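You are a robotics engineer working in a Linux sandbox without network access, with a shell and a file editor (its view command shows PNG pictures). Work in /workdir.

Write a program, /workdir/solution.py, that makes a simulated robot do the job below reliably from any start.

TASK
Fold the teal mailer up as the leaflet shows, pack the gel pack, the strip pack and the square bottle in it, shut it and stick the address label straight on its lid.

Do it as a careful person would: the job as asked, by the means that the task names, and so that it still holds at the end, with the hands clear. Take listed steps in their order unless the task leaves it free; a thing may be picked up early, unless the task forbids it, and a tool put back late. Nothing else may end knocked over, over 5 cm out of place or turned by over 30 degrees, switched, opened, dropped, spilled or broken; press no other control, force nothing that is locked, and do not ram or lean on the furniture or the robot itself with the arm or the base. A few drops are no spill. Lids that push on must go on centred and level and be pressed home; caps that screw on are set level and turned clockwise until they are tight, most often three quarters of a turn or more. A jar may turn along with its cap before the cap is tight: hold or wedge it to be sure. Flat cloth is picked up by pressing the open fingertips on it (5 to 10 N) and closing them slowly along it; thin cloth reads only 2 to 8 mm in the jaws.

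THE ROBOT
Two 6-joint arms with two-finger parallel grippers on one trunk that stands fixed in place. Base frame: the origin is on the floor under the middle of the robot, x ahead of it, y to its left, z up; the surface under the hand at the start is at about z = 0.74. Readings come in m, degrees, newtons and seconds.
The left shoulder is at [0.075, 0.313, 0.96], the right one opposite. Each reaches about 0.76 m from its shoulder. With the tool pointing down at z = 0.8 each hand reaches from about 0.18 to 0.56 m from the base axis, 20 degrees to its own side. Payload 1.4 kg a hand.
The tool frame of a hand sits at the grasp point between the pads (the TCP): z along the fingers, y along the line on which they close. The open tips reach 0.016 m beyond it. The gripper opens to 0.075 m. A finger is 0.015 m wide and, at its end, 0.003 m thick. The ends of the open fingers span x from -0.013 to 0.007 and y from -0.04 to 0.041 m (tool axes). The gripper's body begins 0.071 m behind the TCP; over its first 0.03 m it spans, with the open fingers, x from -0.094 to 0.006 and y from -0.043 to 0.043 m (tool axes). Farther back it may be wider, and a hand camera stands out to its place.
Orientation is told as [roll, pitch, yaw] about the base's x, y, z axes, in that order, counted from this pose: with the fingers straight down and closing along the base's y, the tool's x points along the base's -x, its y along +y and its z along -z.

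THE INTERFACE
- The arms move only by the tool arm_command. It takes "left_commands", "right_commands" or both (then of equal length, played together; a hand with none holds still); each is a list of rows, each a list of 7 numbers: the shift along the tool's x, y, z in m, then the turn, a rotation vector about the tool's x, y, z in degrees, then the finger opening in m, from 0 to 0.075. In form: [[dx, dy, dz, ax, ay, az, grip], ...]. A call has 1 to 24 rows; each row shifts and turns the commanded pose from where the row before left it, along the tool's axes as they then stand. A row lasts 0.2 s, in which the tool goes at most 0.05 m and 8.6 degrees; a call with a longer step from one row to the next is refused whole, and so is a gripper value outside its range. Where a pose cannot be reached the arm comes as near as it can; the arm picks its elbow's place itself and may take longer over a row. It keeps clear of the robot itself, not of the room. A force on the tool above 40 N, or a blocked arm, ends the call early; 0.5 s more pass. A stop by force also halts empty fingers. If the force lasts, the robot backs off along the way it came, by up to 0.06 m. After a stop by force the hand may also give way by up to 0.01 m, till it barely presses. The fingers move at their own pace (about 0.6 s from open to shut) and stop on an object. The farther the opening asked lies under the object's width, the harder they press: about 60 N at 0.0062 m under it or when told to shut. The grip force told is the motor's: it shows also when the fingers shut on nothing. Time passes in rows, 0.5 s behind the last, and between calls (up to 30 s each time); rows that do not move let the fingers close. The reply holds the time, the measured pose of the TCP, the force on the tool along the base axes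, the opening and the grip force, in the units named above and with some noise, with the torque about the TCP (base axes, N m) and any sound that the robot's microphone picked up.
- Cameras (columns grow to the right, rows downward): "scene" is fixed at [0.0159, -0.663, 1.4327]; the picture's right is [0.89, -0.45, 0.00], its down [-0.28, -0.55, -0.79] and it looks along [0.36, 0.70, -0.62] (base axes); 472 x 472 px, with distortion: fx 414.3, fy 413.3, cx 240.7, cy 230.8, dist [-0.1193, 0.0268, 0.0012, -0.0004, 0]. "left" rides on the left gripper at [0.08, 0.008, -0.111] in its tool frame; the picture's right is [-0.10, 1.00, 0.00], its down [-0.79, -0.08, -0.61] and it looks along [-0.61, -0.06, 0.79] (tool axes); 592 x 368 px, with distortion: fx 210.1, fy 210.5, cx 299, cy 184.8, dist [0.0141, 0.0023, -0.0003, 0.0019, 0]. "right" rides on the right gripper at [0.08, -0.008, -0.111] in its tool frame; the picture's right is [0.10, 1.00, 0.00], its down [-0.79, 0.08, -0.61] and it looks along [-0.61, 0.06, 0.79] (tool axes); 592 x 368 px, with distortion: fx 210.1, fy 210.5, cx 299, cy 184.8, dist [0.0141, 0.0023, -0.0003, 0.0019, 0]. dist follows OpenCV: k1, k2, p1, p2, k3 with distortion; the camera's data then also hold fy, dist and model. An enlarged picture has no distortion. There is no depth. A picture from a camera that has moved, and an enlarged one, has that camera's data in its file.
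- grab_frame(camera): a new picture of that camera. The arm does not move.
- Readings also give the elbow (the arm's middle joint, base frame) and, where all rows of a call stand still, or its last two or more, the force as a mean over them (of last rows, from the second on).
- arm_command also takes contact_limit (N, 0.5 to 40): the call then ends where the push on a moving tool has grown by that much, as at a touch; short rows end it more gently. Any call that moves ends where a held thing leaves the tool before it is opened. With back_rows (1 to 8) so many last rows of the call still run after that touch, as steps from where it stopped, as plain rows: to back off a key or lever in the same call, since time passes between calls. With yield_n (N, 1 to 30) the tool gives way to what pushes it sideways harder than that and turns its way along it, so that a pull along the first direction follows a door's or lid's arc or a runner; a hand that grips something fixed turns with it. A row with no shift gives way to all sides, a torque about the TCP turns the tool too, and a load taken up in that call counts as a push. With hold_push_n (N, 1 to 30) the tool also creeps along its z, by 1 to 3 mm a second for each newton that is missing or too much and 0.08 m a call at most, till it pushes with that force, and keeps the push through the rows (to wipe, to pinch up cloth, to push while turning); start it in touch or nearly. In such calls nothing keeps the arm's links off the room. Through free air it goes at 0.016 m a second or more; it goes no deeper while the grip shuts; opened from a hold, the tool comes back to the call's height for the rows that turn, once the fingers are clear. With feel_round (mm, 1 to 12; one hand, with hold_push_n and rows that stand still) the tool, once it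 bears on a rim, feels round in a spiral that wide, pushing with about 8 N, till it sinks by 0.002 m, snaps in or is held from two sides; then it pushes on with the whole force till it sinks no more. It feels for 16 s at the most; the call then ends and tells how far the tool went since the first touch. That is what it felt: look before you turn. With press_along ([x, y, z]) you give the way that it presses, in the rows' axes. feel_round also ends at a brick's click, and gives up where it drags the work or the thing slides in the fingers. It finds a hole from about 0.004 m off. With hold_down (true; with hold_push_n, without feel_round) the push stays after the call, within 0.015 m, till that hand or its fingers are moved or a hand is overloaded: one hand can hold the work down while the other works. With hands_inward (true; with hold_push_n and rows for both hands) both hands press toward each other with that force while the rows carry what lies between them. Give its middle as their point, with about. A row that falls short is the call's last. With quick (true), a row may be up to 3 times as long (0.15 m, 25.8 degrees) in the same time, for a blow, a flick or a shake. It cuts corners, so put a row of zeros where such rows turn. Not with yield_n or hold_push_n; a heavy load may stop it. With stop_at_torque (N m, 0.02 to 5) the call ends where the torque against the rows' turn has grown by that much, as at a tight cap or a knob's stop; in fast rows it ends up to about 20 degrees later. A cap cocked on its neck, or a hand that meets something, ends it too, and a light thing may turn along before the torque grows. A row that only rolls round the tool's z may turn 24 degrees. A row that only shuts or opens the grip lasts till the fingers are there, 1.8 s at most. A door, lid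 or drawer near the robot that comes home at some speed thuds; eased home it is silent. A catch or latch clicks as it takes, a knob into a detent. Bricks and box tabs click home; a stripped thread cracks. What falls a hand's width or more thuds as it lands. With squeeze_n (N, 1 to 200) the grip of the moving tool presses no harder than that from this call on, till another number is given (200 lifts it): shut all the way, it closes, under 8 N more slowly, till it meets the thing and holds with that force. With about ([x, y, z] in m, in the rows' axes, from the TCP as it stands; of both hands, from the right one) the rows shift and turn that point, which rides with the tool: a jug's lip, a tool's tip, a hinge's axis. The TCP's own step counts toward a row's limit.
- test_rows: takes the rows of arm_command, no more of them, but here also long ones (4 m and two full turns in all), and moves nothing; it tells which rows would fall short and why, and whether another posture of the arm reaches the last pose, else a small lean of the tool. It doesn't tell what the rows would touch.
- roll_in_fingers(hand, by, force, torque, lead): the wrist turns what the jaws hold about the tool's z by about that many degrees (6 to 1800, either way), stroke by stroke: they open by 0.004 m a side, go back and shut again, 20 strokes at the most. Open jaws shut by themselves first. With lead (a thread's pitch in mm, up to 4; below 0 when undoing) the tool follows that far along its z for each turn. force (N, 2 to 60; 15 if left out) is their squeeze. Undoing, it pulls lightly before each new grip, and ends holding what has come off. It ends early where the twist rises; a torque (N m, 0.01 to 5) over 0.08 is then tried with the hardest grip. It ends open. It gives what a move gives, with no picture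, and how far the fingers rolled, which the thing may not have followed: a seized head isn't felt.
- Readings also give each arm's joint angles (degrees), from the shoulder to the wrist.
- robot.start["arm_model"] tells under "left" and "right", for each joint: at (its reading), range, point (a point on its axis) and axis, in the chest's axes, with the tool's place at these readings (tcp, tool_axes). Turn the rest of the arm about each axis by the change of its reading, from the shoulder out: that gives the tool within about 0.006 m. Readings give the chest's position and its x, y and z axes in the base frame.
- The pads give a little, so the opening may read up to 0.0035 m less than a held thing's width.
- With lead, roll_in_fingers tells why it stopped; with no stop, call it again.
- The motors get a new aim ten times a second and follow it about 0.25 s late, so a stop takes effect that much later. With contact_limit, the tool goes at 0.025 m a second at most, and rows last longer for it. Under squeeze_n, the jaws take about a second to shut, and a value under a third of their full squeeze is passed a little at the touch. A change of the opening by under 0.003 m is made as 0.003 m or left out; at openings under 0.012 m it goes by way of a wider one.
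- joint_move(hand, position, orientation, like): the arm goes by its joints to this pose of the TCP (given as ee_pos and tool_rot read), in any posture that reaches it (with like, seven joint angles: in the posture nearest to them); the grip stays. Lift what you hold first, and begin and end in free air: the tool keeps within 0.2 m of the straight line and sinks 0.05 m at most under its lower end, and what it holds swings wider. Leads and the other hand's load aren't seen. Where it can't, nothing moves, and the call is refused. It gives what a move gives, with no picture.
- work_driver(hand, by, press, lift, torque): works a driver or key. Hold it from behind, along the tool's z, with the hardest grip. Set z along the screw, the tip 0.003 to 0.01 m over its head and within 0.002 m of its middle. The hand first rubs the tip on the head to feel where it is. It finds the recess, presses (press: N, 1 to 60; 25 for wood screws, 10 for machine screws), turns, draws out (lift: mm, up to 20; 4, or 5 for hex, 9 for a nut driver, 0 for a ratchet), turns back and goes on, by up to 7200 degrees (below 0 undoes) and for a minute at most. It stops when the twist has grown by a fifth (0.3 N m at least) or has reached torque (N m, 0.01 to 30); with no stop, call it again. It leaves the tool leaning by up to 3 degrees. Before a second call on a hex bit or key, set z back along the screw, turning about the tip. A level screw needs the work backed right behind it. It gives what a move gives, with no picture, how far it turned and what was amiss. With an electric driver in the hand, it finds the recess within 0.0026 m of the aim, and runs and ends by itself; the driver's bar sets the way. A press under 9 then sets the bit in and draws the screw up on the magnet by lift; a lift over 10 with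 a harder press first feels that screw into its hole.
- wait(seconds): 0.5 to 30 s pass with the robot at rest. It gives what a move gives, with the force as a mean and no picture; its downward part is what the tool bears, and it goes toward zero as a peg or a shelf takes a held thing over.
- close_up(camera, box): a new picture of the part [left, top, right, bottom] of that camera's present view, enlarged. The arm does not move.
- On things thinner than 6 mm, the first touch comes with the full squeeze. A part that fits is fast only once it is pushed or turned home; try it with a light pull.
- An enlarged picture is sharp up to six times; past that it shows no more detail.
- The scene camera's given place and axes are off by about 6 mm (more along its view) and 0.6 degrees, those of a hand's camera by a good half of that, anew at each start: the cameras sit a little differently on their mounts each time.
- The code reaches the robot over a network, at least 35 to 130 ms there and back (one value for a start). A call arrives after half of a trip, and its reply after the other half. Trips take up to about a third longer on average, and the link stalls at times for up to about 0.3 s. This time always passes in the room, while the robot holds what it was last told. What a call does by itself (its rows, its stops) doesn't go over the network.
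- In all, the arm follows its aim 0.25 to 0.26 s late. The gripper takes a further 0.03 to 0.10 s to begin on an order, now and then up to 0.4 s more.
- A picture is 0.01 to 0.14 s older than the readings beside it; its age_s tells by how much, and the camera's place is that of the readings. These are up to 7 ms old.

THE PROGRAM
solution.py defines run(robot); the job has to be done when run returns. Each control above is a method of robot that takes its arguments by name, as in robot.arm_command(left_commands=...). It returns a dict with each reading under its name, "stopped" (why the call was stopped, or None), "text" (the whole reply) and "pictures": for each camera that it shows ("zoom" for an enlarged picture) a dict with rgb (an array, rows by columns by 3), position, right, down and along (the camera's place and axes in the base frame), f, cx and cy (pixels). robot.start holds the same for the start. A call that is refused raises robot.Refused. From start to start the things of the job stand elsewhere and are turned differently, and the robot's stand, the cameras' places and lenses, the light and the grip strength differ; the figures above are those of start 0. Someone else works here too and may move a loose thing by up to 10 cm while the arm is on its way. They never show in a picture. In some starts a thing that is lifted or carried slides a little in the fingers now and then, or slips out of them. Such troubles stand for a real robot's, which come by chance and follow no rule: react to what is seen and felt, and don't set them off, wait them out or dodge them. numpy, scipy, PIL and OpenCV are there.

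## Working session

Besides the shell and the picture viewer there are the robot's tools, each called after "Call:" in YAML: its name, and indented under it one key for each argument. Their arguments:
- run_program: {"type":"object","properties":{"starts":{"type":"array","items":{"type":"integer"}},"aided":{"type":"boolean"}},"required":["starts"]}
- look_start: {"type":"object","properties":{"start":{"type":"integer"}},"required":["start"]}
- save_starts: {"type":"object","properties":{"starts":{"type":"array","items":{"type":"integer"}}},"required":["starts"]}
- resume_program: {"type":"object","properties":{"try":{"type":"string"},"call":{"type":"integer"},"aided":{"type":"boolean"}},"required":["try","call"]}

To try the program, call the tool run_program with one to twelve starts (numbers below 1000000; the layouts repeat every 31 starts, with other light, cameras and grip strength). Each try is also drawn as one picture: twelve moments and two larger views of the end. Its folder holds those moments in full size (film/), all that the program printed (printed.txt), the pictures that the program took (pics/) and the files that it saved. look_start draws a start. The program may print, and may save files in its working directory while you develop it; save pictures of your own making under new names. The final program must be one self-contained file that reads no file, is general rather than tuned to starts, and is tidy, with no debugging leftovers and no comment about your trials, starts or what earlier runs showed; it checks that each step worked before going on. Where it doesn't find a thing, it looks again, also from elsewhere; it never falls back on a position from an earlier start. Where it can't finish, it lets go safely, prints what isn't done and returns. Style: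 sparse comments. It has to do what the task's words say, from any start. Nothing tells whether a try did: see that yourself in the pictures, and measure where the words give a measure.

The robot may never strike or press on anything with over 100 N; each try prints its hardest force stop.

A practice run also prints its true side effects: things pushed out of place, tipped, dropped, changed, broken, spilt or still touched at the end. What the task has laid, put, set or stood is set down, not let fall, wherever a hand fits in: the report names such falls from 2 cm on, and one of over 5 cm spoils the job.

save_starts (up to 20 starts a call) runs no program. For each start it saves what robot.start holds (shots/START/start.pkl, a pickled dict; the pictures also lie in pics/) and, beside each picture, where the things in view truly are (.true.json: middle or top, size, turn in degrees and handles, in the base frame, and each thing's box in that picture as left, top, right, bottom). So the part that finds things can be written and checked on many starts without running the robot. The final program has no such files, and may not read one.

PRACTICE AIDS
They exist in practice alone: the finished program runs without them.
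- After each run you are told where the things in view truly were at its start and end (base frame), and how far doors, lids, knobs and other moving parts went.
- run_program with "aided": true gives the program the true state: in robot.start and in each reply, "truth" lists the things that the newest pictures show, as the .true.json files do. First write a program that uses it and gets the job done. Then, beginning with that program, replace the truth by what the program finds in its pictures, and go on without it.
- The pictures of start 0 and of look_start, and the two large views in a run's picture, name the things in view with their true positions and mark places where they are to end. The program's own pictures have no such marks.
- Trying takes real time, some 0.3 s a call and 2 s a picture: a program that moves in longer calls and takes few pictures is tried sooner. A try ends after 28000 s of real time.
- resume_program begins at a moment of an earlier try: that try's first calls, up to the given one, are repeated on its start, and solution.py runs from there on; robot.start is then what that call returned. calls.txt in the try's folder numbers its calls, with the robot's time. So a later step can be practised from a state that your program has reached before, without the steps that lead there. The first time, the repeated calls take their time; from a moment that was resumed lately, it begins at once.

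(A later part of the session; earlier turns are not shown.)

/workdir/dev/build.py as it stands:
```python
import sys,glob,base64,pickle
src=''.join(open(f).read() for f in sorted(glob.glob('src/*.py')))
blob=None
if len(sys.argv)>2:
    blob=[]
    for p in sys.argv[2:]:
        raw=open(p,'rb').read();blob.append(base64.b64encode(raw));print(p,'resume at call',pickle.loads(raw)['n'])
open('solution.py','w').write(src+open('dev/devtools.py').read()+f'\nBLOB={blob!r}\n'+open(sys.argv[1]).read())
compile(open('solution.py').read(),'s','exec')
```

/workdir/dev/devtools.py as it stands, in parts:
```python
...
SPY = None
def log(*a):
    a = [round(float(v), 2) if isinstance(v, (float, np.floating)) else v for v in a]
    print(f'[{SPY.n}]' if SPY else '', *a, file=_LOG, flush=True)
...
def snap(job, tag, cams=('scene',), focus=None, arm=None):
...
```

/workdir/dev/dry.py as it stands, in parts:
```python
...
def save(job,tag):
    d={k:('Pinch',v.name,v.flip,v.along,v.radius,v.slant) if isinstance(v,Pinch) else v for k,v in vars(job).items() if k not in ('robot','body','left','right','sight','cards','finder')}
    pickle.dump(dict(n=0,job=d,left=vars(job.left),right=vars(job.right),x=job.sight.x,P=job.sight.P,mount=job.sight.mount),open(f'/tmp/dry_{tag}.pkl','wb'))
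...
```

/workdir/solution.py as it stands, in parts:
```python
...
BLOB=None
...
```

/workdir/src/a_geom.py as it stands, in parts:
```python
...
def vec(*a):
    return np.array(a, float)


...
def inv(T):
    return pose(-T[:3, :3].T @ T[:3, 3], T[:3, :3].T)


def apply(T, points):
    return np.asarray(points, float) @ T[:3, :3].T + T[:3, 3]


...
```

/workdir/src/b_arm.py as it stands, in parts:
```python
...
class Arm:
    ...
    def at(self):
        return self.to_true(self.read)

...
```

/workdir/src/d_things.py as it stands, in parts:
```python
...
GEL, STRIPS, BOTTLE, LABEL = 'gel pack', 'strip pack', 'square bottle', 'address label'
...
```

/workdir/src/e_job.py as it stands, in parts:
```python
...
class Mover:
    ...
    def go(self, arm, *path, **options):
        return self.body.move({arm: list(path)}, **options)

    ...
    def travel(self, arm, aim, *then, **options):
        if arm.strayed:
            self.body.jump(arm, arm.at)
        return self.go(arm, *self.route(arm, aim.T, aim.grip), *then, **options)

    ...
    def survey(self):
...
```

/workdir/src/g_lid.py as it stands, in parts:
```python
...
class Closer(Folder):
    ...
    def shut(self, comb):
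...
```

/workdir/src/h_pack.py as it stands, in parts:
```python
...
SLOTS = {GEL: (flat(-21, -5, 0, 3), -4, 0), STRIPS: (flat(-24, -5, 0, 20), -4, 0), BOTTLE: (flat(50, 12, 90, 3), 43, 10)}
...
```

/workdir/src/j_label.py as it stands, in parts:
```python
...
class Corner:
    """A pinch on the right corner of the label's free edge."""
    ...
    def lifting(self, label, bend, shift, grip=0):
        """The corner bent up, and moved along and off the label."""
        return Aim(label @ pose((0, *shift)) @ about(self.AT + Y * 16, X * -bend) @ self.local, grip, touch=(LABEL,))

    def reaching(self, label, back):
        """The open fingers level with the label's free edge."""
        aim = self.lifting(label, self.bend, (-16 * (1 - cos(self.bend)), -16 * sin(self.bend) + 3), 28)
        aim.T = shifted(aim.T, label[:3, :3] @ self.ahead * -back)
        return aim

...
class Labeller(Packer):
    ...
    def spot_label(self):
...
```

Call:
run_program:
  starts: [25,108,170]
  aided: true

```text
start 25: the program ran to its end; ended at 93 s after 70 calls; force stops 0; side effects: wj label is still touched; picture: runs/099_start25/film.png
truly, at the start (base frame, m): teal mailer middle [0.461, -0.19, 0.741], turned -86.0 degrees; gel pack middle [0.649, 0.195, 0.748], turned 21.0 degrees; teal mailer inside top [0.465, -0.189, 0.743], turned -86.0 degrees; strip pack middle [0.532, 0.152, 0.748], turned -115.0 degrees; square bottle middle [0.396, 0.109, 0.755], turned -140.0 degrees; address label middle [0.613, -0.503, 0.815], turned -80.0 degrees; teal mailer front wall middle [0.379, -0.196, 0.741], turned to 0.0 degrees (shut 90.0, open 0.0); teal mailer right front ear middle [0.389, -0.314, 0.741], turned to -0.0 degrees (shut 90.0, open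 0.0); teal mailer left front ear middle [0.371, -0.077, 0.741], turned to -0.0 degrees (shut 90.0, open 0.0); teal mailer right outer wall middle [0.471, -0.317, 0.741], turned to -0.0 degrees (shut 90.0, open 0.0); teal mailer left outer wall middle [0.452, -0.063, 0.741], turned to -0.0 degrees (shut 90.0, open 0.0); teal mailer right wall top middle [0.473, -0.349, 0.741], turned to 0.0 degrees (shut 90.0, open 0.0); teal mailer back wall middle [0.544, -0.184, 0.741], turned to -0.0 degrees (shut 90.0, open 0.0); teal mailer left wall top middle [0.449, -0.03, 0.741], turned to 0.0 degrees (shut 90.0, open 0.0); teal mailer right inner wall middle [0.475, -0.381, 0.741], turned to 0.0 degrees (shut 90.0, open 0.0); teal mailer right back ear middle [0.551, -0.302, 0.741], turned to 0.0 degrees (shut 90.0, open 0.0)
truly, at the end (base frame, m): teal mailer middle [0.461, -0.19, 0.741], turned -86.0 degrees; gel pack middle [0.649, 0.195, 0.748], turned 21.0 degrees; teal mailer inside top [0.465, -0.189, 0.743], turned -86.0 degrees; strip pack middle [0.532, 0.152, 0.748], turned -115.0 degrees; square bottle middle [0.396, 0.109, 0.755], turned -140.0 degrees; address label middle [0.651, -0.508, 0.869], turned -80.0 degrees; label feeder middle [0.649, -0.497, 0.777], turned -79.0 degrees; teal mailer right inner wall middle [0.475, -0.381, 0.741], turned to 0.0 degrees (shut 90.0, open 0.0); teal mailer right wall top middle [0.473, -0.349, 0.741], turned to 0.0 degrees (shut 90.0, open 0.0); teal mailer right back ear middle [0.551, -0.302, 0.741], turned to 0.0 degrees (shut 90.0, open 0.0); teal mailer right lid wing middle [0.634, -0.285, 0.741], turned to 0.0 degrees (shut 90.0, open 0.0); teal mailer right outer wall middle [0.471, -0.317, 0.741], turned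 to -0.0 degrees (shut 90.0, open 0.0); teal mailer right front ear middle [0.389, -0.314, 0.741], turned to -0.0 degrees (shut 90.0, open 0.0); teal mailer left inner wall middle [0.447, 0.001, 0.741], turned to 0.0 degrees (shut 90.0, open 0.0); manifold lid middle [0.393, 0.624, 0.765], turned -90.0 degrees; teal mailer lid middle [0.625, -0.178, 0.741], turned to -0.0 degrees (shut 90.0, open 0.0)
truly, parts that move: teal mailer front wall turns from 90 (shut) to 0 (open) degrees: 0 at the start, 0 to 0 on the way, 0 at the end; teal mailer right front ear turns from 90 (shut) to 0 (open) degrees: -0 at the start, -0 to -0 on the way, -0 at the end; teal mailer left front ear turns from 90 (shut) to 0 (open) degrees: -0 at the start, -0 to -0 on the way, -0 at the end; teal mailer right outer wall turns from 90 (shut) to 0 (open) degrees: -0 at the start, -0 to -0 on the way, -0 at the end; teal mailer left outer wall turns from 90 (shut) to 0 (open) degrees: -0 at the start, -0 to -0 on the way, -0 at the end; teal mailer right wall top turns from 90 (shut) to 0 (open) degrees: 0 at the start, 0 to 0 on the way, 0 at the end; teal mailer back wall turns from 90 (shut) to 0 (open) degrees: -0 at the start, -0 to -0 on the way, -0 at the end; teal mailer left wall top turns from 90 (shut) to 0 (open) degrees: 0 at the start, 0 to 0 on the way, 0 at the end

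start 108: the program ran to its end; ended at 90 s after 70 calls; force stops 0; side effects: wj label is still touched; picture: runs/099_start108/film.png
truly, at the start (base frame, m): teal mailer middle [0.474, 0.003, 0.741], turned -87.0 degrees; gel pack middle [0.664, 0.285, 0.748], turned 114.0 degrees; teal mailer inside top [0.478, 0.004, 0.743], turned -87.0 degrees; strip pack middle [0.473, 0.314, 0.748], turned -19.0 degrees; square bottle middle [0.421, 0.43, 0.755], turned -115.0 degrees; address label middle [0.517, -0.391, 0.815], turned -56.0 degrees; teal mailer left front ear middle [0.388, 0.118, 0.741], turned to -0.0 degrees (shut 90.0, open 0.0); teal mailer left inner wall middle [0.466, 0.195, 0.741], turned to 0.0 degrees (shut 90.0, open 0.0); teal mailer left wall top middle [0.467, 0.163, 0.741], turned to 0.0 degrees (shut 90.0, open 0.0); teal mailer left outer wall middle [0.469, 0.131, 0.741], turned to -0.0 degrees (shut 90.0, open 0.0); label feeder middle [0.548, -0.37, 0.777], turned -56.0 degrees; teal mailer front wall middle [0.392, 0.0, 0.741], turned to 0.0 degrees (shut 90.0, open 0.0); teal mailer left back ear middle [0.551, 0.125, 0.741], turned to 0.0 degrees (shut 90.0, open 0.0); teal mailer right inner wall middle [0.483, -0.188, 0.741], turned to 0.0 degrees (shut 90.0, open 0.0); teal mailer back wall middle [0.557, 0.007, 0.741], turned to -0.0 degrees (shut 90.0, open 0.0); teal mailer left lid wing middle [0.634, 0.119, 0.741], turned to 0.0 degrees (shut 90.0, open 0.0)
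truly, at the end (base frame, m): teal mailer middle [0.474, 0.003, 0.741], turned -87.0 degrees; gel pack middle [0.664, 0.285, 0.748], turned 114.0 degrees; teal mailer inside top [0.478, 0.004, 0.743], turned -87.0 degrees; strip pack middle [0.473, 0.314, 0.748], turned -19.0 degrees; square bottle middle [0.421, 0.43, 0.755], turned -115.0 degrees; address label middle [0.522, -0.385, 0.833], turned -55.0 degrees; label feeder middle [0.55, -0.369, 0.781], turned -55.0 degrees; teal mailer right inner wall middle [0.483, -0.188, 0.741], turned to 0.0 degrees (shut 90.0, open 0.0); teal mailer left front ear middle [0.388, 0.118, 0.741], turned to -0.0 degrees (shut 90.0, open 0.0); teal mailer left inner wall middle [0.466, 0.195, 0.741], turned to 0.0 degrees (shut 90.0, open 0.0); teal mailer right wall top middle [0.482, -0.156, 0.741], turned to 0.0 degrees (shut 90.0, open 0.0); teal mailer left wall top middle [0.467, 0.163, 0.741], turned to 0.0 degrees (shut 90.0, open 0.0); teal mailer left outer wall middle [0.469, 0.131, 0.741], turned to -0.0 degrees (shut 90.0, open 0.0); teal mailer right outer wall middle [0.48, -0.124, 0.741], turned to -0.0 degrees (shut 90.0, open 0.0); teal mailer right back ear middle [0.561, -0.111, 0.741], turned to 0.0 degrees (shut 90.0, open 0.0); teal mailer right front ear middle [0.398, -0.119, 0.741], turned to -0.0 degrees (shut 90.0, open 0.0)
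truly, parts that move: teal mailer left front ear turns from 90 (shut) to 0 (open) degrees: -0 at the start, -0 to -0 on the way, -0 at the end; teal mailer left inner wall turns from 90 (shut) to 0 (open) degrees: 0 at the start, 0 to 0 on the way, 0 at the end; teal mailer left wall top turns from 90 (shut) to 0 (open) degrees: 0 at the start, 0 to 0 on the way, 0 at the end; teal mailer left outer wall turns from 90 (shut) to 0 (open) degrees: -0 at the start, -0 to -0 on the way, -0 at the end; teal mailer front wall turns from 90 (shut) to 0 (open) degrees: 0 at the start, 0 to 0 on the way, 0 at the end; teal mailer left back ear turns from 90 (shut) to 0 (open) degrees: 0 at the start, 0 to 0 on the way, 0 at the end; teal mailer right inner wall turns from 90 (shut) to 0 (open) degrees: 0 at the start, 0 to 0 on the way, 0 at the end; teal mailer back wall turns from 90 (shut) to 0 (open) degrees: -0 at the start, -0 to -0 on the way, -0 at the end

start 170: the program ran to its end; ended at 90 s after 70 calls; force stops 0; side effects: wj label is still touched; picture: runs/099_start170/film.png
truly, at the start (base frame, m): teal mailer middle [0.474, 0.003, 0.741], turned -87.0 degrees; gel pack middle [0.664, 0.285, 0.748], turned 114.0 degrees; teal mailer inside top [0.478, 0.003, 0.743], turned -87.0 degrees; strip pack middle [0.473, 0.314, 0.748], turned -19.0 degrees; square bottle middle [0.421, 0.43, 0.755], turned -115.0 degrees; address label middle [0.517, -0.391, 0.815], turned -56.0 degrees; teal mailer front wall middle [0.392, 0.0, 0.741], turned to 0.0 degrees (shut 90.0, open 0.0); teal mailer right front ear middle [0.398, -0.119, 0.741], turned to -0.0 degrees (shut 90.0, open 0.0); teal mailer left front ear middle [0.388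, 0.118, 0.741], turned to -0.0 degrees (shut 90.0, open 0.0); teal mailer right outer wall middle [0.48, -0.124, 0.741], turned to -0.0 degrees (shut 90.0, open 0.0); teal mailer right wall top middle [0.481, -0.156, 0.741], turned to 0.0 degrees (shut 90.0, open 0.0); teal mailer right inner wall middle [0.483, -0.188, 0.741], turned to 0.0 degrees (shut 90.0, open 0.0); teal mailer left outer wall middle [0.469, 0.131, 0.741], turned to -0.0 degrees (shut 90.0, open 0.0); teal mailer left wall top middle [0.467, 0.163, 0.741], turned to 0.0 degrees (shut 90.0, open 0.0); teal mailer back wall middle [0.557, 0.007, 0.741], turned to -0.0 degrees (shut 90.0, open 0.0); teal mailer right back ear middle [0.561, -0.112, 0.741], turned to 0.0 degrees (shut 90.0, open 0.0)
truly, at the end (base frame, m): teal mailer middle [0.474, 0.003, 0.741], turned -87.0 degrees; gel pack middle [0.664, 0.285, 0.748], turned 114.0 degrees; teal mailer inside top [0.478, 0.003, 0.743], turned -87.0 degrees; strip pack middle [0.473, 0.314, 0.748], turned -19.0 degrees; square bottle middle [0.421, 0.43, 0.755], turned -115.0 degrees; address label middle [0.521, -0.385, 0.833], turned -55.0 degrees; label feeder middle [0.55, -0.369, 0.781], turned -55.0 degrees; teal mailer right inner wall middle [0.483, -0.188, 0.741], turned to 0.0 degrees (shut 90.0, open 0.0); teal mailer left front ear middle [0.388, 0.118, 0.741], turned to -0.0 degrees (shut 90.0, open 0.0); teal mailer left inner wall middle [0.466, 0.195, 0.741], turned to 0.0 degrees (shut 90.0, open 0.0); teal mailer right wall top middle [0.481, -0.156, 0.741], turned to 0.0 degrees (shut 90.0, open 0.0); teal mailer left wall top middle [0.467, 0.163, 0.741], turned to 0.0 degrees (shut 90.0, open 0.0); teal mailer left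 outer wall middle [0.469, 0.131, 0.741], turned to -0.0 degrees (shut 90.0, open 0.0); teal mailer right outer wall middle [0.48, -0.124, 0.741], turned to -0.0 degrees (shut 90.0, open 0.0); teal mailer right back ear middle [0.561, -0.112, 0.741], turned to 0.0 degrees (shut 90.0, open 0.0); teal mailer right front ear middle [0.398, -0.119, 0.741], turned to -0.0 degrees (shut 90.0, open 0.0)
truly, parts that move: teal mailer front wall turns from 90 (shut) to 0 (open) degrees: 0 at the start, 0 to 0 on the way, 0 at the end; teal mailer right front ear turns from 90 (shut) to 0 (open) degrees: -0 at the start, -0 to -0 on the way, -0 at the end; teal mailer left front ear turns from 90 (shut) to 0 (open) degrees: -0 at the start, -0 to -0 on the way, -0 at the end; teal mailer right outer wall turns from 90 (shut) to 0 (open) degrees: -0 at the start, -0 to -0 on the way, -0 at the end; teal mailer right wall top turns from 90 (shut) to 0 (open) degrees: 0 at the start, 0 to 0 on the way, 0 at the end; teal mailer right inner wall turns from 90 (shut) to 0 (open) degrees: 0 at the start, 0 to 0 on the way, 0 at the end; teal mailer left outer wall turns from 90 (shut) to 0 (open) degrees: -0 at the start, -0 to -0 on the way, -0 at the end; teal mailer left wall top turns from 90 (shut) to 0 (open) degrees: 0 at the start, 0 to 0 on the way, 0 at the end
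```

```bash
cd /workdir; for d in runs/099_*; do echo $d; grep " P \|labelling\|Error\|skip\|!" $d/log.txt | sed -E 's/ +/ /g' | cut -c1-200; done
```

```text
runs/099_start108
[32] plan labelling [ 1. 5. 32. 1.] [ 6. 49. 30. 50. 50. 50.] 0.0 
[37] P p1 [ 28.4 -23.8 15.4] F [-0.4 0.1 4.4] L [ 517. -387. 828.] -55.0 t0 Fd [ 548. -370. 777.] -55.0 t0
[40] P up3 [ 30. -25.7 15.4] F [0.9 0.8 5.4] L [ 517. -387. 828.] -55.0 t0 Fd [ 548. -370. 777.] -55.0 t0
[43] P back [ 28.4 -22.6 15.9] F [1.2 4.1 5.9] L [ 517. -387. 828.] -55.0 t0 Fd [ 548. -370. 777.] -55.0 t0
[46] P back2 [ 28.1 -22.2 16.1] F [1.3 6.7 6.3] L [ 517. -387. 828.] -55.0 t0 Fd [ 548. -370. 777.] -55.0 t0
[49] P diag [ 27.3 -22.7 15.6] F [-2.5 3.8 6.4] L [ 517. -387. 828.] -55.0 t0 Fd [ 548. -370. 777.] -55.0 t0
[52] P in [ 26.3 -23.9 15.5] F [-3.5 -0.3 6.8] L [ 517. -387. 828.] -55.0 t0 Fd [ 548. -370. 777.] -55.0 t0
[55] P out [ 31.4 -26. 15.8] F [5.7 0.3 6.3] L [ 518. -387. 828.] -55.0 t0 Fd [ 548. -370. 777.] -55.0 t0
[58] P steep [ 28. -17.5 20.3] F [0.9 5. 4.4] L [ 518. -385. 830.] -55.0 t0 Fd [ 548. -370. 777.] -55.0 t0
[61] P low [ 29.5 -29.4 11.8] F [1. 5.9 4.8] L [ 518. -389. 824.] -55.0 t0 Fd [ 548. -370. 777.] -55.0 t0
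[64] P away [ 31.7 -32.7 11.1] F [ 0.4 -0.1 4.1] L [ 518. -389. 824.] -55.0 t0 Fd [ 548. -370. 777.] -55.0 t0
[67] P up8 [ 29.4 -22. 20.1] F [0.7 4.4 9. ] L [ 519. -387. 830.] -55.0 t1 Fd [ 549. -370. 779.] -55.0 t1
[70] P up12 [ 29.3 -17.9 25.9] F [ 1.2 4.3 12.1] L [ 522. -385. 833.] -55.0 t4 Fd [ 550. -369. 781.] -55.0 t4
runs/099_start170
[32] plan labelling [ 1. 6. 32. 2.] [ 6. 49. 28. 50. 50. 50.] 0.0 
[37] P p1 [ 29.7 -23.6 14.4] F [0.1 0.7 4. ] L [ 517. -387. 828.] -55.0 t0 Fd [ 548. -370. 777.] -55.0 t0
[40] P up3 [ 29.6 -23.9 14.7] F [0.7 0.6 4.7] L [ 517. -388. 828.] -55.0 t0 Fd [ 548. -370. 777.] -55.0 t0
[43] P back [ 29.4 -22.9 15.2] F [0.6 3.6 6. ] L [ 517. -388. 828.] -55.0 t0 Fd [ 548. -370. 777.] -55.0 t0
[46] P back2 [ 29.1 -21.8 15.5] F [1.1 6.6 6.4] L [ 517. -387. 828.] -55.0 t0 Fd [ 548. -370. 777.] -55.0 t0
[49] P diag [ 28.3 -22.4 15.1] F [-2.7 3.6 6.5] L [ 517. -387. 828.] -55.0 t0 Fd [ 548. -370. 777.] -55.0 t0
[52] P in [ 27.4 -23.7 15.1] F [-3.2 0.4 6.5] L [ 517. -388. 828.] -55.0 t0 Fd [ 548. -370. 777.] -55.0 t0
[55] P out [ 32.5 -26. 15.1] F [5.7 0.8 5.7] L [ 517. -388. 828.] -55.0 t0 Fd [ 548. -370. 777.] -55.0 t0
[58] P steep [ 29.1 -17.5 19.7] F [1.1 5. 5.1] L [ 517. -385. 830.] -55.0 t0 Fd [ 548. -370. 777.] -55.0 t0
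[61] P low [ 30.7 -28.9 11.1] F [0.2 5.8 4.1] L [ 517. -390. 824.] -55.0 t0 Fd [ 548. -370. 777.] -55.0 t0
[64] P away [ 33. -32. 10.9] F [ 0.3 -0.7 4.4] L [ 517. -390. 824.] -55.0 t0 Fd [ 548. -370. 777.] -55.0 t0
[67] P up8 [ 30.5 -21.2 20.8] F [1. 4.5 9. ] L [ 519. -386. 831.] -55.0 t2 Fd [ 549. -370. 779.] -55.0 t2
[70] P up12 [ 30.5 -19. 24.3] F [ 1. 4.1 12.4] L [ 521. -385. 833.] -55.0 t3 Fd [ 550. -369. 781.] -55.0 t3
runs/099_start25
[32] plan labelling [ -1. -19. 32. 1.] [ 6. 54. 34. 22. 50. 50.] 0.0 
[37] P p1 [ 30.6 -22.1 16.3] F [-1.6 -0.8 2. ] L [ 613. -502. 828.] -80.0 t0 Fd [ 649. -497. 777.] -80.0 t0
[40] P up3 [ 32.4 -23. 16.9] F [0.9 1.8 1.7] L [ 613. -502. 828.] -80.0 t0 Fd [ 649. -497. 777.] -80.0 t0
[43] P back [ 30.4 -20.6 17.6] F [0.8 5.1 1.9] L [ 613. -502. 828.] -80.0 t0 Fd [ 649. -497. 777.] -80.0 t0
[45] ! arm_command stopped in row 6 (right hand): the arm was blocked; the commanded pose []
[46] P back2 [ 31. -22.8 15.6] F [0. 0. 0.] L [ 613. -502. 828.] -80.0 t0 Fd [ 649. -497. 777.] -80.0 t0
[49] P diag [ 28.6 -19.6 17. ] F [-3.7 4. 3.1] L [ 613. -502. 828.] -80.0 t0 Fd [ 649. -497. 777.] -80.0 t0
[52] P in [ 28.7 -21.1 16.2] F [-4.8 -0.1 3.5] L [ 613. -502. 828.] -80.0 t0 Fd [ 649. -497. 777.] -80.0 t0
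[55] P out [ 36.1 -24.3 17.9] F [ 3.4 -0.7 4.7] L [ 613. -502. 828.] -80.0 t0 Fd [ 649. -497. 777.] -80.0 t0
[58] P steep [ 30.5 -15.8 20.8] F [-0. 3.6 3.8] L [ 613. -501. 830.] -80.0 t0 Fd [ 649. -497. 777.] -80.0 t0
[61] P low [ 30. -25.5 14.4] F [4. 8.3 0.1] L [ 613. -503. 824.] -80.0 t0 Fd [ 649. -497. 777.] -80.0 t0
[64] P away [ 34.7 -29.6 13.2] F [3. 0.1 0.9] L [ 613. -503. 824.] -80.0 t0 Fd [ 649. -497. 777.] -80.0 t0
[66] ! arm_command stopped in row 6 (right hand): the arm was blocked; the commanded pose []
[67] P up8 [ 31.4 -23.8 17.3] F [0. 0. 0.] L [ 613. -502. 828.] -80.0 t0 Fd [ 649. -497. 777.] -80.0 t0
[69] ! arm_command stopped in row 8 (right hand): the arm was blocked; the commanded pose []
[70] P up12 [42.4 11.9 74.3] F [0. 0. 0.] L [ 651. -508. 869.] -80.0 t23 Fd [ 649. -497. 777.] -79.0 t0
```

```bash
cd /workdir; rm -f pics/m.png; python3 - <<'P'
import cv2,glob,numpy as np
fs=[glob.glob(p)[0] for p in ['runs/099_start108/*_p1.jpg','runs/099_start108/*steep.jpg','runs/099_start108/*_low.jpg','runs/099_start108/*up12.jpg','runs/098_start72/*shut.jpg','runs/098_start72/*p0.jpg','runs/098_start72/*p1.jpg','runs/098_start108/*p2.jpg']]
ims=[cv2.resize(cv2.imread(f)[140:368,190:380],None,fx=2.1,fy=2.1,interpolation=cv2.INTER_CUBIC) for f in fs]
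ims=[(255*(i/255)**0.7).astype('u1') for i in ims]
cv2.imwrite('pics/m.png',np.vstack([np.hstack(ims[:4]),np.hstack(ims[4:])]))
P
```

```text
(no output)
```

View /workdir/pics/m.png

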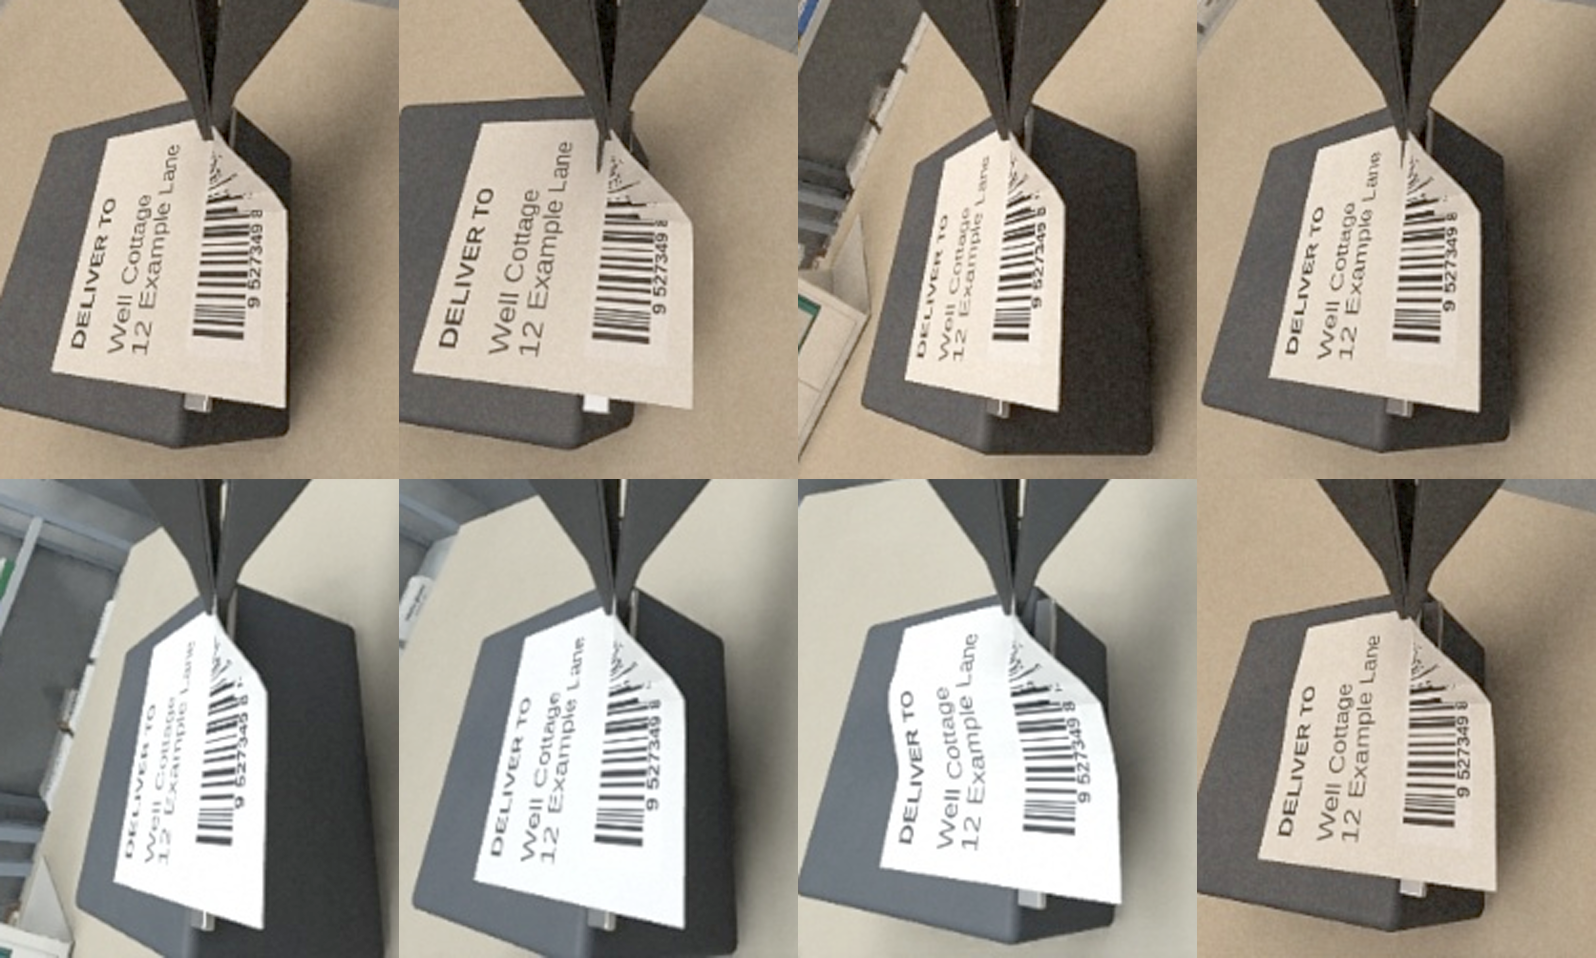

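```bash
cd /workdir; cat > exp/e63.py <<'P'
def ft(n):
    t = SPY.truth.get(n); return f"{(np.array(t['centre']) * 1000).round()} {t['yaw']} t{t['tilt']}" + ('' if n in SPY.fresh else ' old') if t else '?'
def experiment(job):
    self = job
    if not BLOB:
        job.survey(); job.spot_label()
        for n in SLOTS: job.things.pop(n, None)
        return save(job, 'spotted')
    arm, label = self.right, self.places[LABEL]
    Corner.AT = vec(*V['at'], 0)
    corner = Corner(V.get('flip', 1), V.get('slant', 5), V.get('bend', 32))
    self.travel(arm, corner.reaching(label, 45), rest=2)
    def tell(tag):
        snap(self, tag, ('right',)); B = inv(label)
        log('P', tag, apply(B, arm.at[:3, 3]), 'F', B[:3, :3] @ arm.force, 'L', ft(LABEL), 'Fd', ft('label feeder'))
        return SPY.truth[LABEL]['centre'][2] > 0.84 or SPY.truth[LABEL]['tilt'] > 12
    self.go(arm, corner.reaching(label, 0), speed=60, rest=2); tell('reached')
    self.go(arm, corner.lifting(label, corner.bend, (0, -3)), rest=3); tell('shut')
    for k, (bend, shift, speed) in enumerate(V.get('path', [(45, (0, 3), 30), (55, (4, 12), 15), (55, (8, 20), 15), (55, (12, 28), 15), (55, (16, 36), 15), (55, (20, 44), 15)])):
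        self.go(arm, corner.lifting(label, bend, shift), speed=speed, rest=1)
        if tell(f'p{k}'): break
P
python3 dev/build.py exp/e63.py
```

```text
(no output)
```

Call:
run_program:
  starts: [108]
  aided: true

```text
start 108: the program ran to its end; ended at 47 s after 32 calls; force stops 0; side effects: none; picture: runs/100_start108/film.png
truly, at the start (base frame, m): teal mailer middle [0.474, 0.003, 0.741], turned -87.0 degrees; gel pack middle [0.664, 0.285, 0.748], turned 114.0 degrees; teal mailer inside top [0.478, 0.004, 0.743], turned -87.0 degrees; strip pack middle [0.473, 0.314, 0.748], turned -19.0 degrees; square bottle middle [0.421, 0.43, 0.755], turned -115.0 degrees; address label middle [0.517, -0.391, 0.815], turned -56.0 degrees; teal mailer left front ear middle [0.388, 0.118, 0.741], turned to -0.0 degrees (shut 90.0, open 0.0); teal mailer left inner wall middle [0.466, 0.195, 0.741], turned to 0.0 degrees (shut 90.0, open 0.0); teal mailer left wall top middle [0.467, 0.163, 0.741], turned to 0.0 degrees (shut 90.0, open 0.0); teal mailer left outer wall middle [0.469, 0.131, 0.741], turned to -0.0 degrees (shut 90.0, open 0.0); label feeder middle [0.548, -0.37, 0.777], turned -56.0 degrees; teal mailer front wall middle [0.392, 0.0, 0.741], turned to 0.0 degrees (shut 90.0, open 0.0); teal mailer left back ear middle [0.551, 0.125, 0.741], turned to 0.0 degrees (shut 90.0, open 0.0); teal mailer right inner wall middle [0.483, -0.188, 0.741], turned to 0.0 degrees (shut 90.0, open 0.0); teal mailer back wall middle [0.557, 0.007, 0.741], turned to -0.0 degrees (shut 90.0, open 0.0); teal mailer left lid wing middle [0.634, 0.119, 0.741], turned to 0.0 degrees (shut 90.0, open 0.0)
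truly, at the end (base frame, m): teal mailer middle [0.474, 0.003, 0.741], turned -87.0 degrees; gel pack middle [0.664, 0.285, 0.748], turned 114.0 degrees; teal mailer inside top [0.478, 0.004, 0.743], turned -87.0 degrees; strip pack middle [0.473, 0.314, 0.748], turned -19.0 degrees; square bottle middle [0.421, 0.43, 0.755], turned -115.0 degrees; address label middle [0.517, -0.391, 0.815], turned -56.0 degrees; label feeder middle [0.548, -0.37, 0.777], turned -56.0 degrees; teal mailer right inner wall middle [0.483, -0.188, 0.741], turned to 0.0 degrees (shut 90.0, open 0.0); teal mailer right wall top middle [0.482, -0.156, 0.741], turned to 0.0 degrees (shut 90.0, open 0.0); teal mailer left front ear middle [0.388, 0.118, 0.741], turned to -0.0 degrees (shut 90.0, open 0.0); teal mailer left inner wall middle [0.466, 0.195, 0.741], turned to 0.0 degrees (shut 90.0, open 0.0); teal mailer left wall top middle [0.467, 0.163, 0.741], turned to 0.0 degrees (shut 90.0, open 0.0); teal mailer right outer wall middle [0.48, -0.124, 0.741], turned to -0.0 degrees (shut 90.0, open 0.0); teal mailer right back ear middle [0.561, -0.111, 0.741], turned to 0.0 degrees (shut 90.0, open 0.0); teal mailer left outer wall middle [0.469, 0.131, 0.741], turned to -0.0 degrees (shut 90.0, open 0.0); teal mailer right front ear middle [0.398, -0.119, 0.741], turned to -0.0 degrees (shut 90.0, open 0.0)
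truly, parts that move: teal mailer left front ear turns from 90 (shut) to 0 (open) degrees: -0 at the start, -0 to -0 on the way, -0 at the end; teal mailer left inner wall turns from 90 (shut) to 0 (open) degrees: 0 at the start, 0 to 0 on the way, 0 at the end; teal mailer left wall top turns from 90 (shut) to 0 (open) degrees: 0 at the start, 0 to 0 on the way, 0 at the end; teal mailer left outer wall turns from 90 (shut) to 0 (open) degrees: -0 at the start, -0 to -0 on the way, -0 at the end; teal mailer front wall turns from 90 (shut) to 0 (open) degrees: 0 at the start, 0 to 0 on the way, 0 at the end; teal mailer left back ear turns from 90 (shut) to 0 (open) degrees: 0 at the start, 0 to 0 on the way, 0 at the end; teal mailer right inner wall turns from 90 (shut) to 0 (open) degrees: 0 at the start, 0 to 0 on the way, 0 at the end; teal mailer back wall turns from 90 (shut) to 0 (open) degrees: -0 at the start, -0 to -0 on the way, -0 at the end
```

```bash
cd /workdir; cat > dev/var.sh <<'P'
#!/bin/bash
# var.sh exp state "V dict": shows the last run's P lines, then builds the next variant
cd /workdir; d=$(ls -d runs/* | sort | tail -1); echo $d; grep " P \|Error\|Failure\|!" $d/log.txt | sed -E 's/ +/ /g' | cut -c1-170
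[ -n "$3" ] && { (echo "V = $3"; cat $1) > /tmp/var.py; python3 dev/build.py /tmp/var.py $2; echo "NEXT $3"; }
P
chmod +x dev/var.sh; ls -d runs/100*; dev/var.sh exp/e63.py runs/100_start108/state_spotted.pkl "dict(at=(33,-38))"
```

```text
runs/100_start108
runs/100_start108
runs/100_start108/state_spotted.pkl resume at call 32
NEXT dict(at=(33,-38))
```

Call:
resume_program:
  try: "100_start108"
  call: 32
  aided: true

```text
start 108: the program ran to its end; ended at 63 s after 16 calls; force stops 0; side effects: wj label is still touched; picture: runs/101_start108/film.png
truly, at the start (base frame, m): teal mailer middle [0.474, 0.003, 0.741], turned -87.0 degrees; gel pack middle [0.664, 0.285, 0.748], turned 114.0 degrees; teal mailer inside top [0.478, 0.004, 0.743], turned -87.0 degrees; strip pack middle [0.473, 0.314, 0.748], turned -19.0 degrees; square bottle middle [0.421, 0.43, 0.755], turned -115.0 degrees; address label middle [0.517, -0.391, 0.815], turned -56.0 degrees; teal mailer left front ear middle [0.388, 0.118, 0.741], turned to -0.0 degrees (shut 90.0, open 0.0); teal mailer left inner wall middle [0.466, 0.195, 0.741], turned to 0.0 degrees (shut 90.0, open 0.0); teal mailer left wall top middle [0.467, 0.163, 0.741], turned to 0.0 degrees (shut 90.0, open 0.0); teal mailer left outer wall middle [0.469, 0.131, 0.741], turned to -0.0 degrees (shut 90.0, open 0.0); label feeder middle [0.548, -0.37, 0.777], turned -56.0 degrees; teal mailer front wall middle [0.392, 0.0, 0.741], turned to 0.0 degrees (shut 90.0, open 0.0); teal mailer left back ear middle [0.551, 0.125, 0.741], turned to 0.0 degrees (shut 90.0, open 0.0); teal mailer right inner wall middle [0.483, -0.188, 0.741], turned to 0.0 degrees (shut 90.0, open 0.0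); teal mailer back wall middle [0.557, 0.007, 0.741], turned to -0.0 degrees (shut 90.0, open 0.0); teal mailer left lid wing middle [0.634, 0.119, 0.741], turned to 0.0 degrees (shut 90.0, open 0.0)
truly, at the end (base frame, m): teal mailer middle [0.474, 0.003, 0.741], turned -87.0 degrees; gel pack middle [0.664, 0.285, 0.748], turned 114.0 degrees; teal mailer inside top [0.478, 0.004, 0.743], turned -87.0 degrees; strip pack middle [0.473, 0.314, 0.748], turned -19.0 degrees; square bottle middle [0.421, 0.43, 0.755], turned -115.0 degrees; address label middle [0.517, -0.385, 0.835], turned -55.0 degrees; label feeder middle [0.548, -0.37, 0.777], turned -55.0 degrees; teal mailer right inner wall middle [0.483, -0.188, 0.741], turned to 0.0 degrees (shut 90.0, open 0.0); teal mailer left front ear middle [0.388, 0.118, 0.741], turned to -0.0 degrees (shut 90.0, open 0.0); teal mailer left inner wall middle [0.466, 0.195, 0.741], turned to 0.0 degrees (shut 90.0, open 0.0); teal mailer right wall top middle [0.482, -0.156, 0.741], turned to 0.0 degrees (shut 90.0, open 0.0); teal mailer left wall top middle [0.467, 0.163, 0.741], turned to 0.0 degrees (shut 90.0, open 0.0); teal mailer left outer wall middle [0.469, 0.131, 0.741], turned to -0.0 degrees (shut 90.0, open 0.0); teal mailer right outer wall middle [0.48, -0.124, 0.741], turned to -0.0 degrees (shut 90.0, open 0.0); teal mailer right back ear middle [0.561, -0.111, 0.741], turned to 0.0 degrees (shut 90.0, open 0.0); teal mailer right front ear middle [0.398, -0.119, 0.741], turned to -0.0 degrees (shut 90.0, open 0.0)
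truly, parts that move: teal mailer left front ear turns from 90 (shut) to 0 (open) degrees: -0 at the start, -0 to -0 on the way, -0 at the end; teal mailer left inner wall turns from 90 (shut) to 0 (open) degrees: 0 at the start, 0 to 0 on the way, 0 at the end; teal mailer left wall top turns from 90 (shut) to 0 (open) degrees: 0 at the start, 0 to 0 on the way, 0 at the end; teal mailer left outer wall turns from 90 (shut) to 0 (open) degrees: -0 at the start, -0 to -0 on the way, -0 at the end; teal mailer front wall turns from 90 (shut) to 0 (open) degrees: 0 at the start, 0 to 0 on the way, 0 at the end; teal mailer left back ear turns from 90 (shut) to 0 (open) degrees: 0 at the start, 0 to 0 on the way, 0 at the end; teal mailer right inner wall turns from 90 (shut) to 0 (open) degrees: 0 at the start, 0 to 0 on the way, 0 at the end; teal mailer back wall turns from 90 (shut) to 0 (open) degrees: -0 at the start, -0 to -0 on the way, -0 at the end
```

```bash
cd /workdir; dev/var.sh exp/e63.py runs/100_start108/state_spotted.pkl "dict(at=(15,-31))"
```

```text
runs/101_start108
[4] P reached [ 30.4 -39.7 0.7] F [-0.1 1.4 -1. ] L [ 517. -391. 815.] -56.0 t0 Fd [ 548. -370. 777.] -56.0 t0
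[6] P shut [ 30.5 -36.3 9.4] F [ 0.6 1.9 -2.1] L [ 517. -390. 822.] -56.0 t0 Fd [ 548. -370. 777.] -56.0 t0
[8] P p0 [ 30. -32.8 15.4] F [ 0.1 0.2 -0.9] L [ 517. -389. 825.] -56.0 t0 Fd [ 548. -370. 777.] -56.0 t0
[10] P p1 [ 29.8 -29.2 19.6] F [-0.4 0. 0. ] L [ 517. -387. 828.] -56.0 t0 Fd [ 548. -370. 777.] -56.0 t0
[12] P p2 [ 30.2 -28.8 21.3] F [ 0.1 -0.1 3.6] L [ 517. -387. 828.] -55.0 t0 Fd [ 548. -370. 777.] -56.0 t0
[14] P p3 [ 29.6 -27.4 22.3] F [-0.3 -0.4 6.5] L [ 517. -387. 828.] -55.0 t0 Fd [ 548. -370. 777.] -55.0 t0
[16] P p4 [ 26.6 -25.9 36.7] F [1. 1.7 4.3] L [ 517. -385. 835.] -55.0 t25 Fd [ 548. -370. 777.] -55.0 t0
runs/100_start108/state_spotted.pkl resume at call 32
NEXT dict(at=(15,-31))
```

Call:
resume_program:
  try: "100_start108"
  call: 32
  aided: true

```text
start 108: the program ran to its end; ended at 65 s after 18 calls; force stops 0; side effects: wj label is still touched; picture: runs/102_start108/film.png
truly, at the start (base frame, m): teal mailer middle [0.474, 0.003, 0.741], turned -87.0 degrees; gel pack middle [0.664, 0.285, 0.748], turned 114.0 degrees; teal mailer inside top [0.478, 0.004, 0.743], turned -87.0 degrees; strip pack middle [0.473, 0.314, 0.748], turned -19.0 degrees; square bottle middle [0.421, 0.43, 0.755], turned -115.0 degrees; address label middle [0.517, -0.391, 0.815], turned -56.0 degrees; teal mailer left front ear middle [0.388, 0.118, 0.741], turned to -0.0 degrees (shut 90.0, open 0.0); teal mailer left inner wall middle [0.466, 0.195, 0.741], turned to 0.0 degrees (shut 90.0, open 0.0); teal mailer left wall top middle [0.467, 0.163, 0.741], turned to 0.0 degrees (shut 90.0, open 0.0); teal mailer left outer wall middle [0.469, 0.131, 0.741], turned to -0.0 degrees (shut 90.0, open 0.0); label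 feeder middle [0.548, -0.37, 0.777], turned -56.0 degrees; teal mailer front wall middle [0.392, 0.0, 0.741], turned to 0.0 degrees (shut 90.0, open 0.0); teal mailer left back ear middle [0.551, 0.125, 0.741], turned to 0.0 degrees (shut 90.0, open 0.0); teal mailer right inner wall middle [0.483, -0.188, 0.741], turned to 0.0 degrees (shut 90.0, open 0.0); teal mailer back wall middle [0.557, 0.007, 0.741], turned to -0.0 degrees (shut 90.0, open 0.0); teal mailer left lid wing middle [0.634, 0.119, 0.741], turned to 0.0 degrees (shut 90.0, open 0.0)
truly, at the end (base frame, m): teal mailer middle [0.474, 0.003, 0.741], turned -87.0 degrees; gel pack middle [0.664, 0.285, 0.748], turned 114.0 degrees; teal mailer inside top [0.478, 0.004, 0.743], turned -87.0 degrees; strip pack middle [0.473, 0.314, 0.748], turned -19.0 degrees; square bottle middle [0.421, 0.43, 0.755], turned -115.0 degrees; address label middle [0.517, -0.387, 0.829], turned -56.0 degrees; label feeder middle [0.548, -0.37, 0.777], turned -56.0 degrees; teal mailer right inner wall middle [0.483, -0.188, 0.741], turned to 0.0 degrees (shut 90.0, open 0.0); teal mailer right wall top middle [0.482, -0.156, 0.741], turned to 0.0 degrees (shut 90.0, open 0.0); teal mailer left front ear middle [0.388, 0.118, 0.741], turned to -0.0 degrees (shut 90.0, open 0.0); teal mailer left inner wall middle [0.466, 0.195, 0.741], turned to 0.0 degrees (shut 90.0, open 0.0); teal mailer left wall top middle [0.467, 0.163, 0.741], turned to 0.0 degrees (shut 90.0, open 0.0); teal mailer right outer wall middle [0.48, -0.124, 0.741], turned to -0.0 degrees (shut 90.0, open 0.0); teal mailer left outer wall middle [0.469, 0.131, 0.741], turned to -0.0 degrees (shut 90.0, open 0.0); teal mailer right back ear middle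 [0.561, -0.111, 0.741], turned to 0.0 degrees (shut 90.0, open 0.0); teal mailer right front ear middle [0.398, -0.119, 0.741], turned to -0.0 degrees (shut 90.0, open 0.0)
truly, parts that move: teal mailer left front ear turns from 90 (shut) to 0 (open) degrees: -0 at the start, -0 to -0 on the way, -0 at the end; teal mailer left inner wall turns from 90 (shut) to 0 (open) degrees: 0 at the start, 0 to 0 on the way, 0 at the end; teal mailer left wall top turns from 90 (shut) to 0 (open) degrees: 0 at the start, 0 to 0 on the way, 0 at the end; teal mailer left outer wall turns from 90 (shut) to 0 (open) degrees: -0 at the start, -0 to -0 on the way, -0 at the end; teal mailer front wall turns from 90 (shut) to 0 (open) degrees: 0 at the start, 0 to 0 on the way, 0 at the end; teal mailer left back ear turns from 90 (shut) to 0 (open) degrees: 0 at the start, 0 to 0 on the way, 0 at the end; teal mailer right inner wall turns from 90 (shut) to 0 (open) degrees: 0 at the start, 0 to 0 on the way, 0 at the end; teal mailer back wall turns from 90 (shut) to 0 (open) degrees: -0 at the start, -0 to -0 on the way, -0 at the end
```

```bash
cd /workdir; dev/var.sh exp/e63.py runs/100_start108/state_spotted.pkl "dict(at=(33,-31),path=[(20,(-3,-2),30),(15,(-10,-2),15),(15,(-18,0),15),(15,(-26,2),15),(15,(-34,4),15),(15,(-44,6),15)])"
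```

```text
runs/102_start108
[4] P reached [ 13.4 -33. 1.4] F [ 0.2 2.1 -1.2] L [ 517. -391. 815.] -56.0 t0 Fd [ 548. -370. 777.] -56.0 t0
[6] P shut [ 14.2 -29.6 6.3] F [-0. 1.4 -1.4] L [ 517. -390. 823.] -55.0 t0 Fd [ 548. -370. 777.] -55.0 t0
[8] P p0 [ 13.6 -26.9 10.9] F [-0.6 -0.5 -0.3] L [ 517. -389. 826.] -55.0 t0 Fd [ 548. -370. 777.] -55.0 t0
[10] P p1 [ 13.5 -24.2 14. ] F [-0.7 -0.5 2.4] L [ 517. -388. 828.] -55.0 t0 Fd [ 548. -370. 777.] -55.0 t0
[12] P p2 [ 13.3 -24. 15. ] F [-0.4 -0.4 6.1] L [ 517. -387. 828.] -55.0 t0 Fd [ 548. -370. 777.] -55.0 t0
[14] P p3 [ 13.3 -23.7 15.6] F [-0.5 -0.4 8. ] L [ 517. -387. 828.] -56.0 t0 Fd [ 548. -370. 777.] -56.0 t0
[16] P p4 [ 12.4 -23.4 17.8] F [-0.3 0.2 9.3] L [ 517. -387. 828.] -56.0 t0 Fd [ 548. -370. 777.] -56.0 t0
[18] P p5 [ 11.8 -24.1 22.2] F [-0.2 1.2 9.8] L [ 517. -387. 829.] -56.0 t0 Fd [ 548. -370. 777.] -56.0 t0
runs/100_start108/state_spotted.pkl resume at call 32
NEXT dict(at=(33,-31),path=[(20,(-3,-2),30),(15,(-10,-2),15),(15,(-18,0),15),(15,(-26,2),15),(15,(-34,4),15),(15,(-44,6),15)])
```

Call:
resume_program:
  try: "100_start108"
  call: 32
  aided: true

```text
start 108: the program ran to its end; ended at 64 s after 18 calls; force stops 0; side effects: wj label is still touched; picture: runs/103_start108/film.png
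truly, at the start (base frame, m): teal mailer middle [0.474, 0.003, 0.741], turned -87.0 degrees; gel pack middle [0.664, 0.285, 0.748], turned 114.0 degrees; teal mailer inside top [0.478, 0.004, 0.743], turned -87.0 degrees; strip pack middle [0.473, 0.314, 0.748], turned -19.0 degrees; square bottle middle [0.421, 0.43, 0.755], turned -115.0 degrees; address label middle [0.517, -0.391, 0.815], turned -56.0 degrees; teal mailer left front ear middle [0.388, 0.118, 0.741], turned to -0.0 degrees (shut 90.0, open 0.0); teal mailer left inner wall middle [0.466, 0.195, 0.741], turned to 0.0 degrees (shut 90.0, open 0.0); teal mailer left wall top middle [0.467, 0.163, 0.741], turned to 0.0 degrees (shut 90.0, open 0.0); teal mailer left outer wall middle [0.469, 0.131, 0.741], turned to -0.0 degrees (shut 90.0, open 0.0); label feeder middle [0.548, -0.37, 0.777], turned -56.0 degrees; teal mailer front wall middle [0.392, 0.0, 0.741], turned to 0.0 degrees (shut 90.0, open 0.0); teal mailer left back ear middle [0.551, 0.125, 0.741], turned to 0.0 degrees (shut 90.0, open 0.0); teal mailer right inner wall middle [0.483, -0.188, 0.741], turned to 0.0 degrees (shut 90.0, open 0.0); teal mailer back wall middle [0.557, 0.007, 0.741], turned to -0.0 degrees (shut 90.0, open 0.0); teal mailer left lid wing middle [0.634, 0.119, 0.741], turned to 0.0 degrees (shut 90.0, open 0.0)
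truly, at the end (base frame, m): teal mailer middle [0.474, 0.003, 0.741], turned -87.0 degrees; gel pack middle [0.664, 0.285, 0.748], turned 114.0 degrees; teal mailer inside top [0.478, 0.004, 0.743], turned -87.0 degrees; strip pack middle [0.473, 0.314, 0.748], turned -19.0 degrees; square bottle middle [0.421, 0.43, 0.755], turned -115.0 degrees; address label middle [0.488, -0.415, 0.822], turned -58.0 degrees; label feeder middle [0.548, -0.371, 0.777], turned -56.0 degrees; teal mailer right inner wall middle [0.483, -0.188, 0.741], turned to 0.0 degrees (shut 90.0, open 0.0); teal mailer left front ear middle [0.388, 0.118, 0.741], turned to -0.0 degrees (shut 90.0, open 0.0); teal mailer left inner wall middle [0.466, 0.195, 0.741], turned to 0.0 degrees (shut 90.0, open 0.0); teal mailer left wall top middle [0.467, 0.163, 0.741], turned to 0.0 degrees (shut 90.0, open 0.0); teal mailer right wall top middle [0.482, -0.156, 0.741], turned to 0.0 degrees (shut 90.0, open 0.0); teal mailer left outer wall middle [0.469, 0.131, 0.741], turned to -0.0 degrees (shut 90.0, open 0.0); teal mailer right outer wall middle [0.48, -0.124, 0.741], turned to -0.0 degrees (shut 90.0, open 0.0); teal mailer right front ear middle [0.398, -0.119, 0.741], turned to -0.0 degrees (shut 90.0, open 0.0); teal mailer right back ear middle [0.561, -0.111, 0.741], turned to 0.0 degrees (shut 90.0, open 0.0)
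truly, parts that move: teal mailer left front ear turns from 90 (shut) to 0 (open) degrees: -0 at the start, -0 to -0 on the way, -0 at the end; teal mailer left inner wall turns from 90 (shut) to 0 (open) degrees: 0 at the start, 0 to 0 on the way, 0 at the end; teal mailer left wall top turns from 90 (shut) to 0 (open) degrees: 0 at the start, 0 to 0 on the way, 0 at the end; teal mailer left outer wall turns from 90 (shut) to 0 (open) degrees: -0 at the start, -0 to -0 on the way, -0 at the end; teal mailer front wall turns from 90 (shut) to 0 (open) degrees: 0 at the start, 0 to 0 on the way, 0 at the end; teal mailer left back ear turns from 90 (shut) to 0 (open) degrees: 0 at the start, 0 to 0 on the way, 0 at the end; teal mailer right inner wall turns from 90 (shut) to 0 (open) degrees: 0 at the start, 0 to 0 on the way, 0 at the end; teal mailer back wall turns from 90 (shut) to 0 (open) degrees: -0 at the start, -0 to -0 on the way, -0 at the end
```

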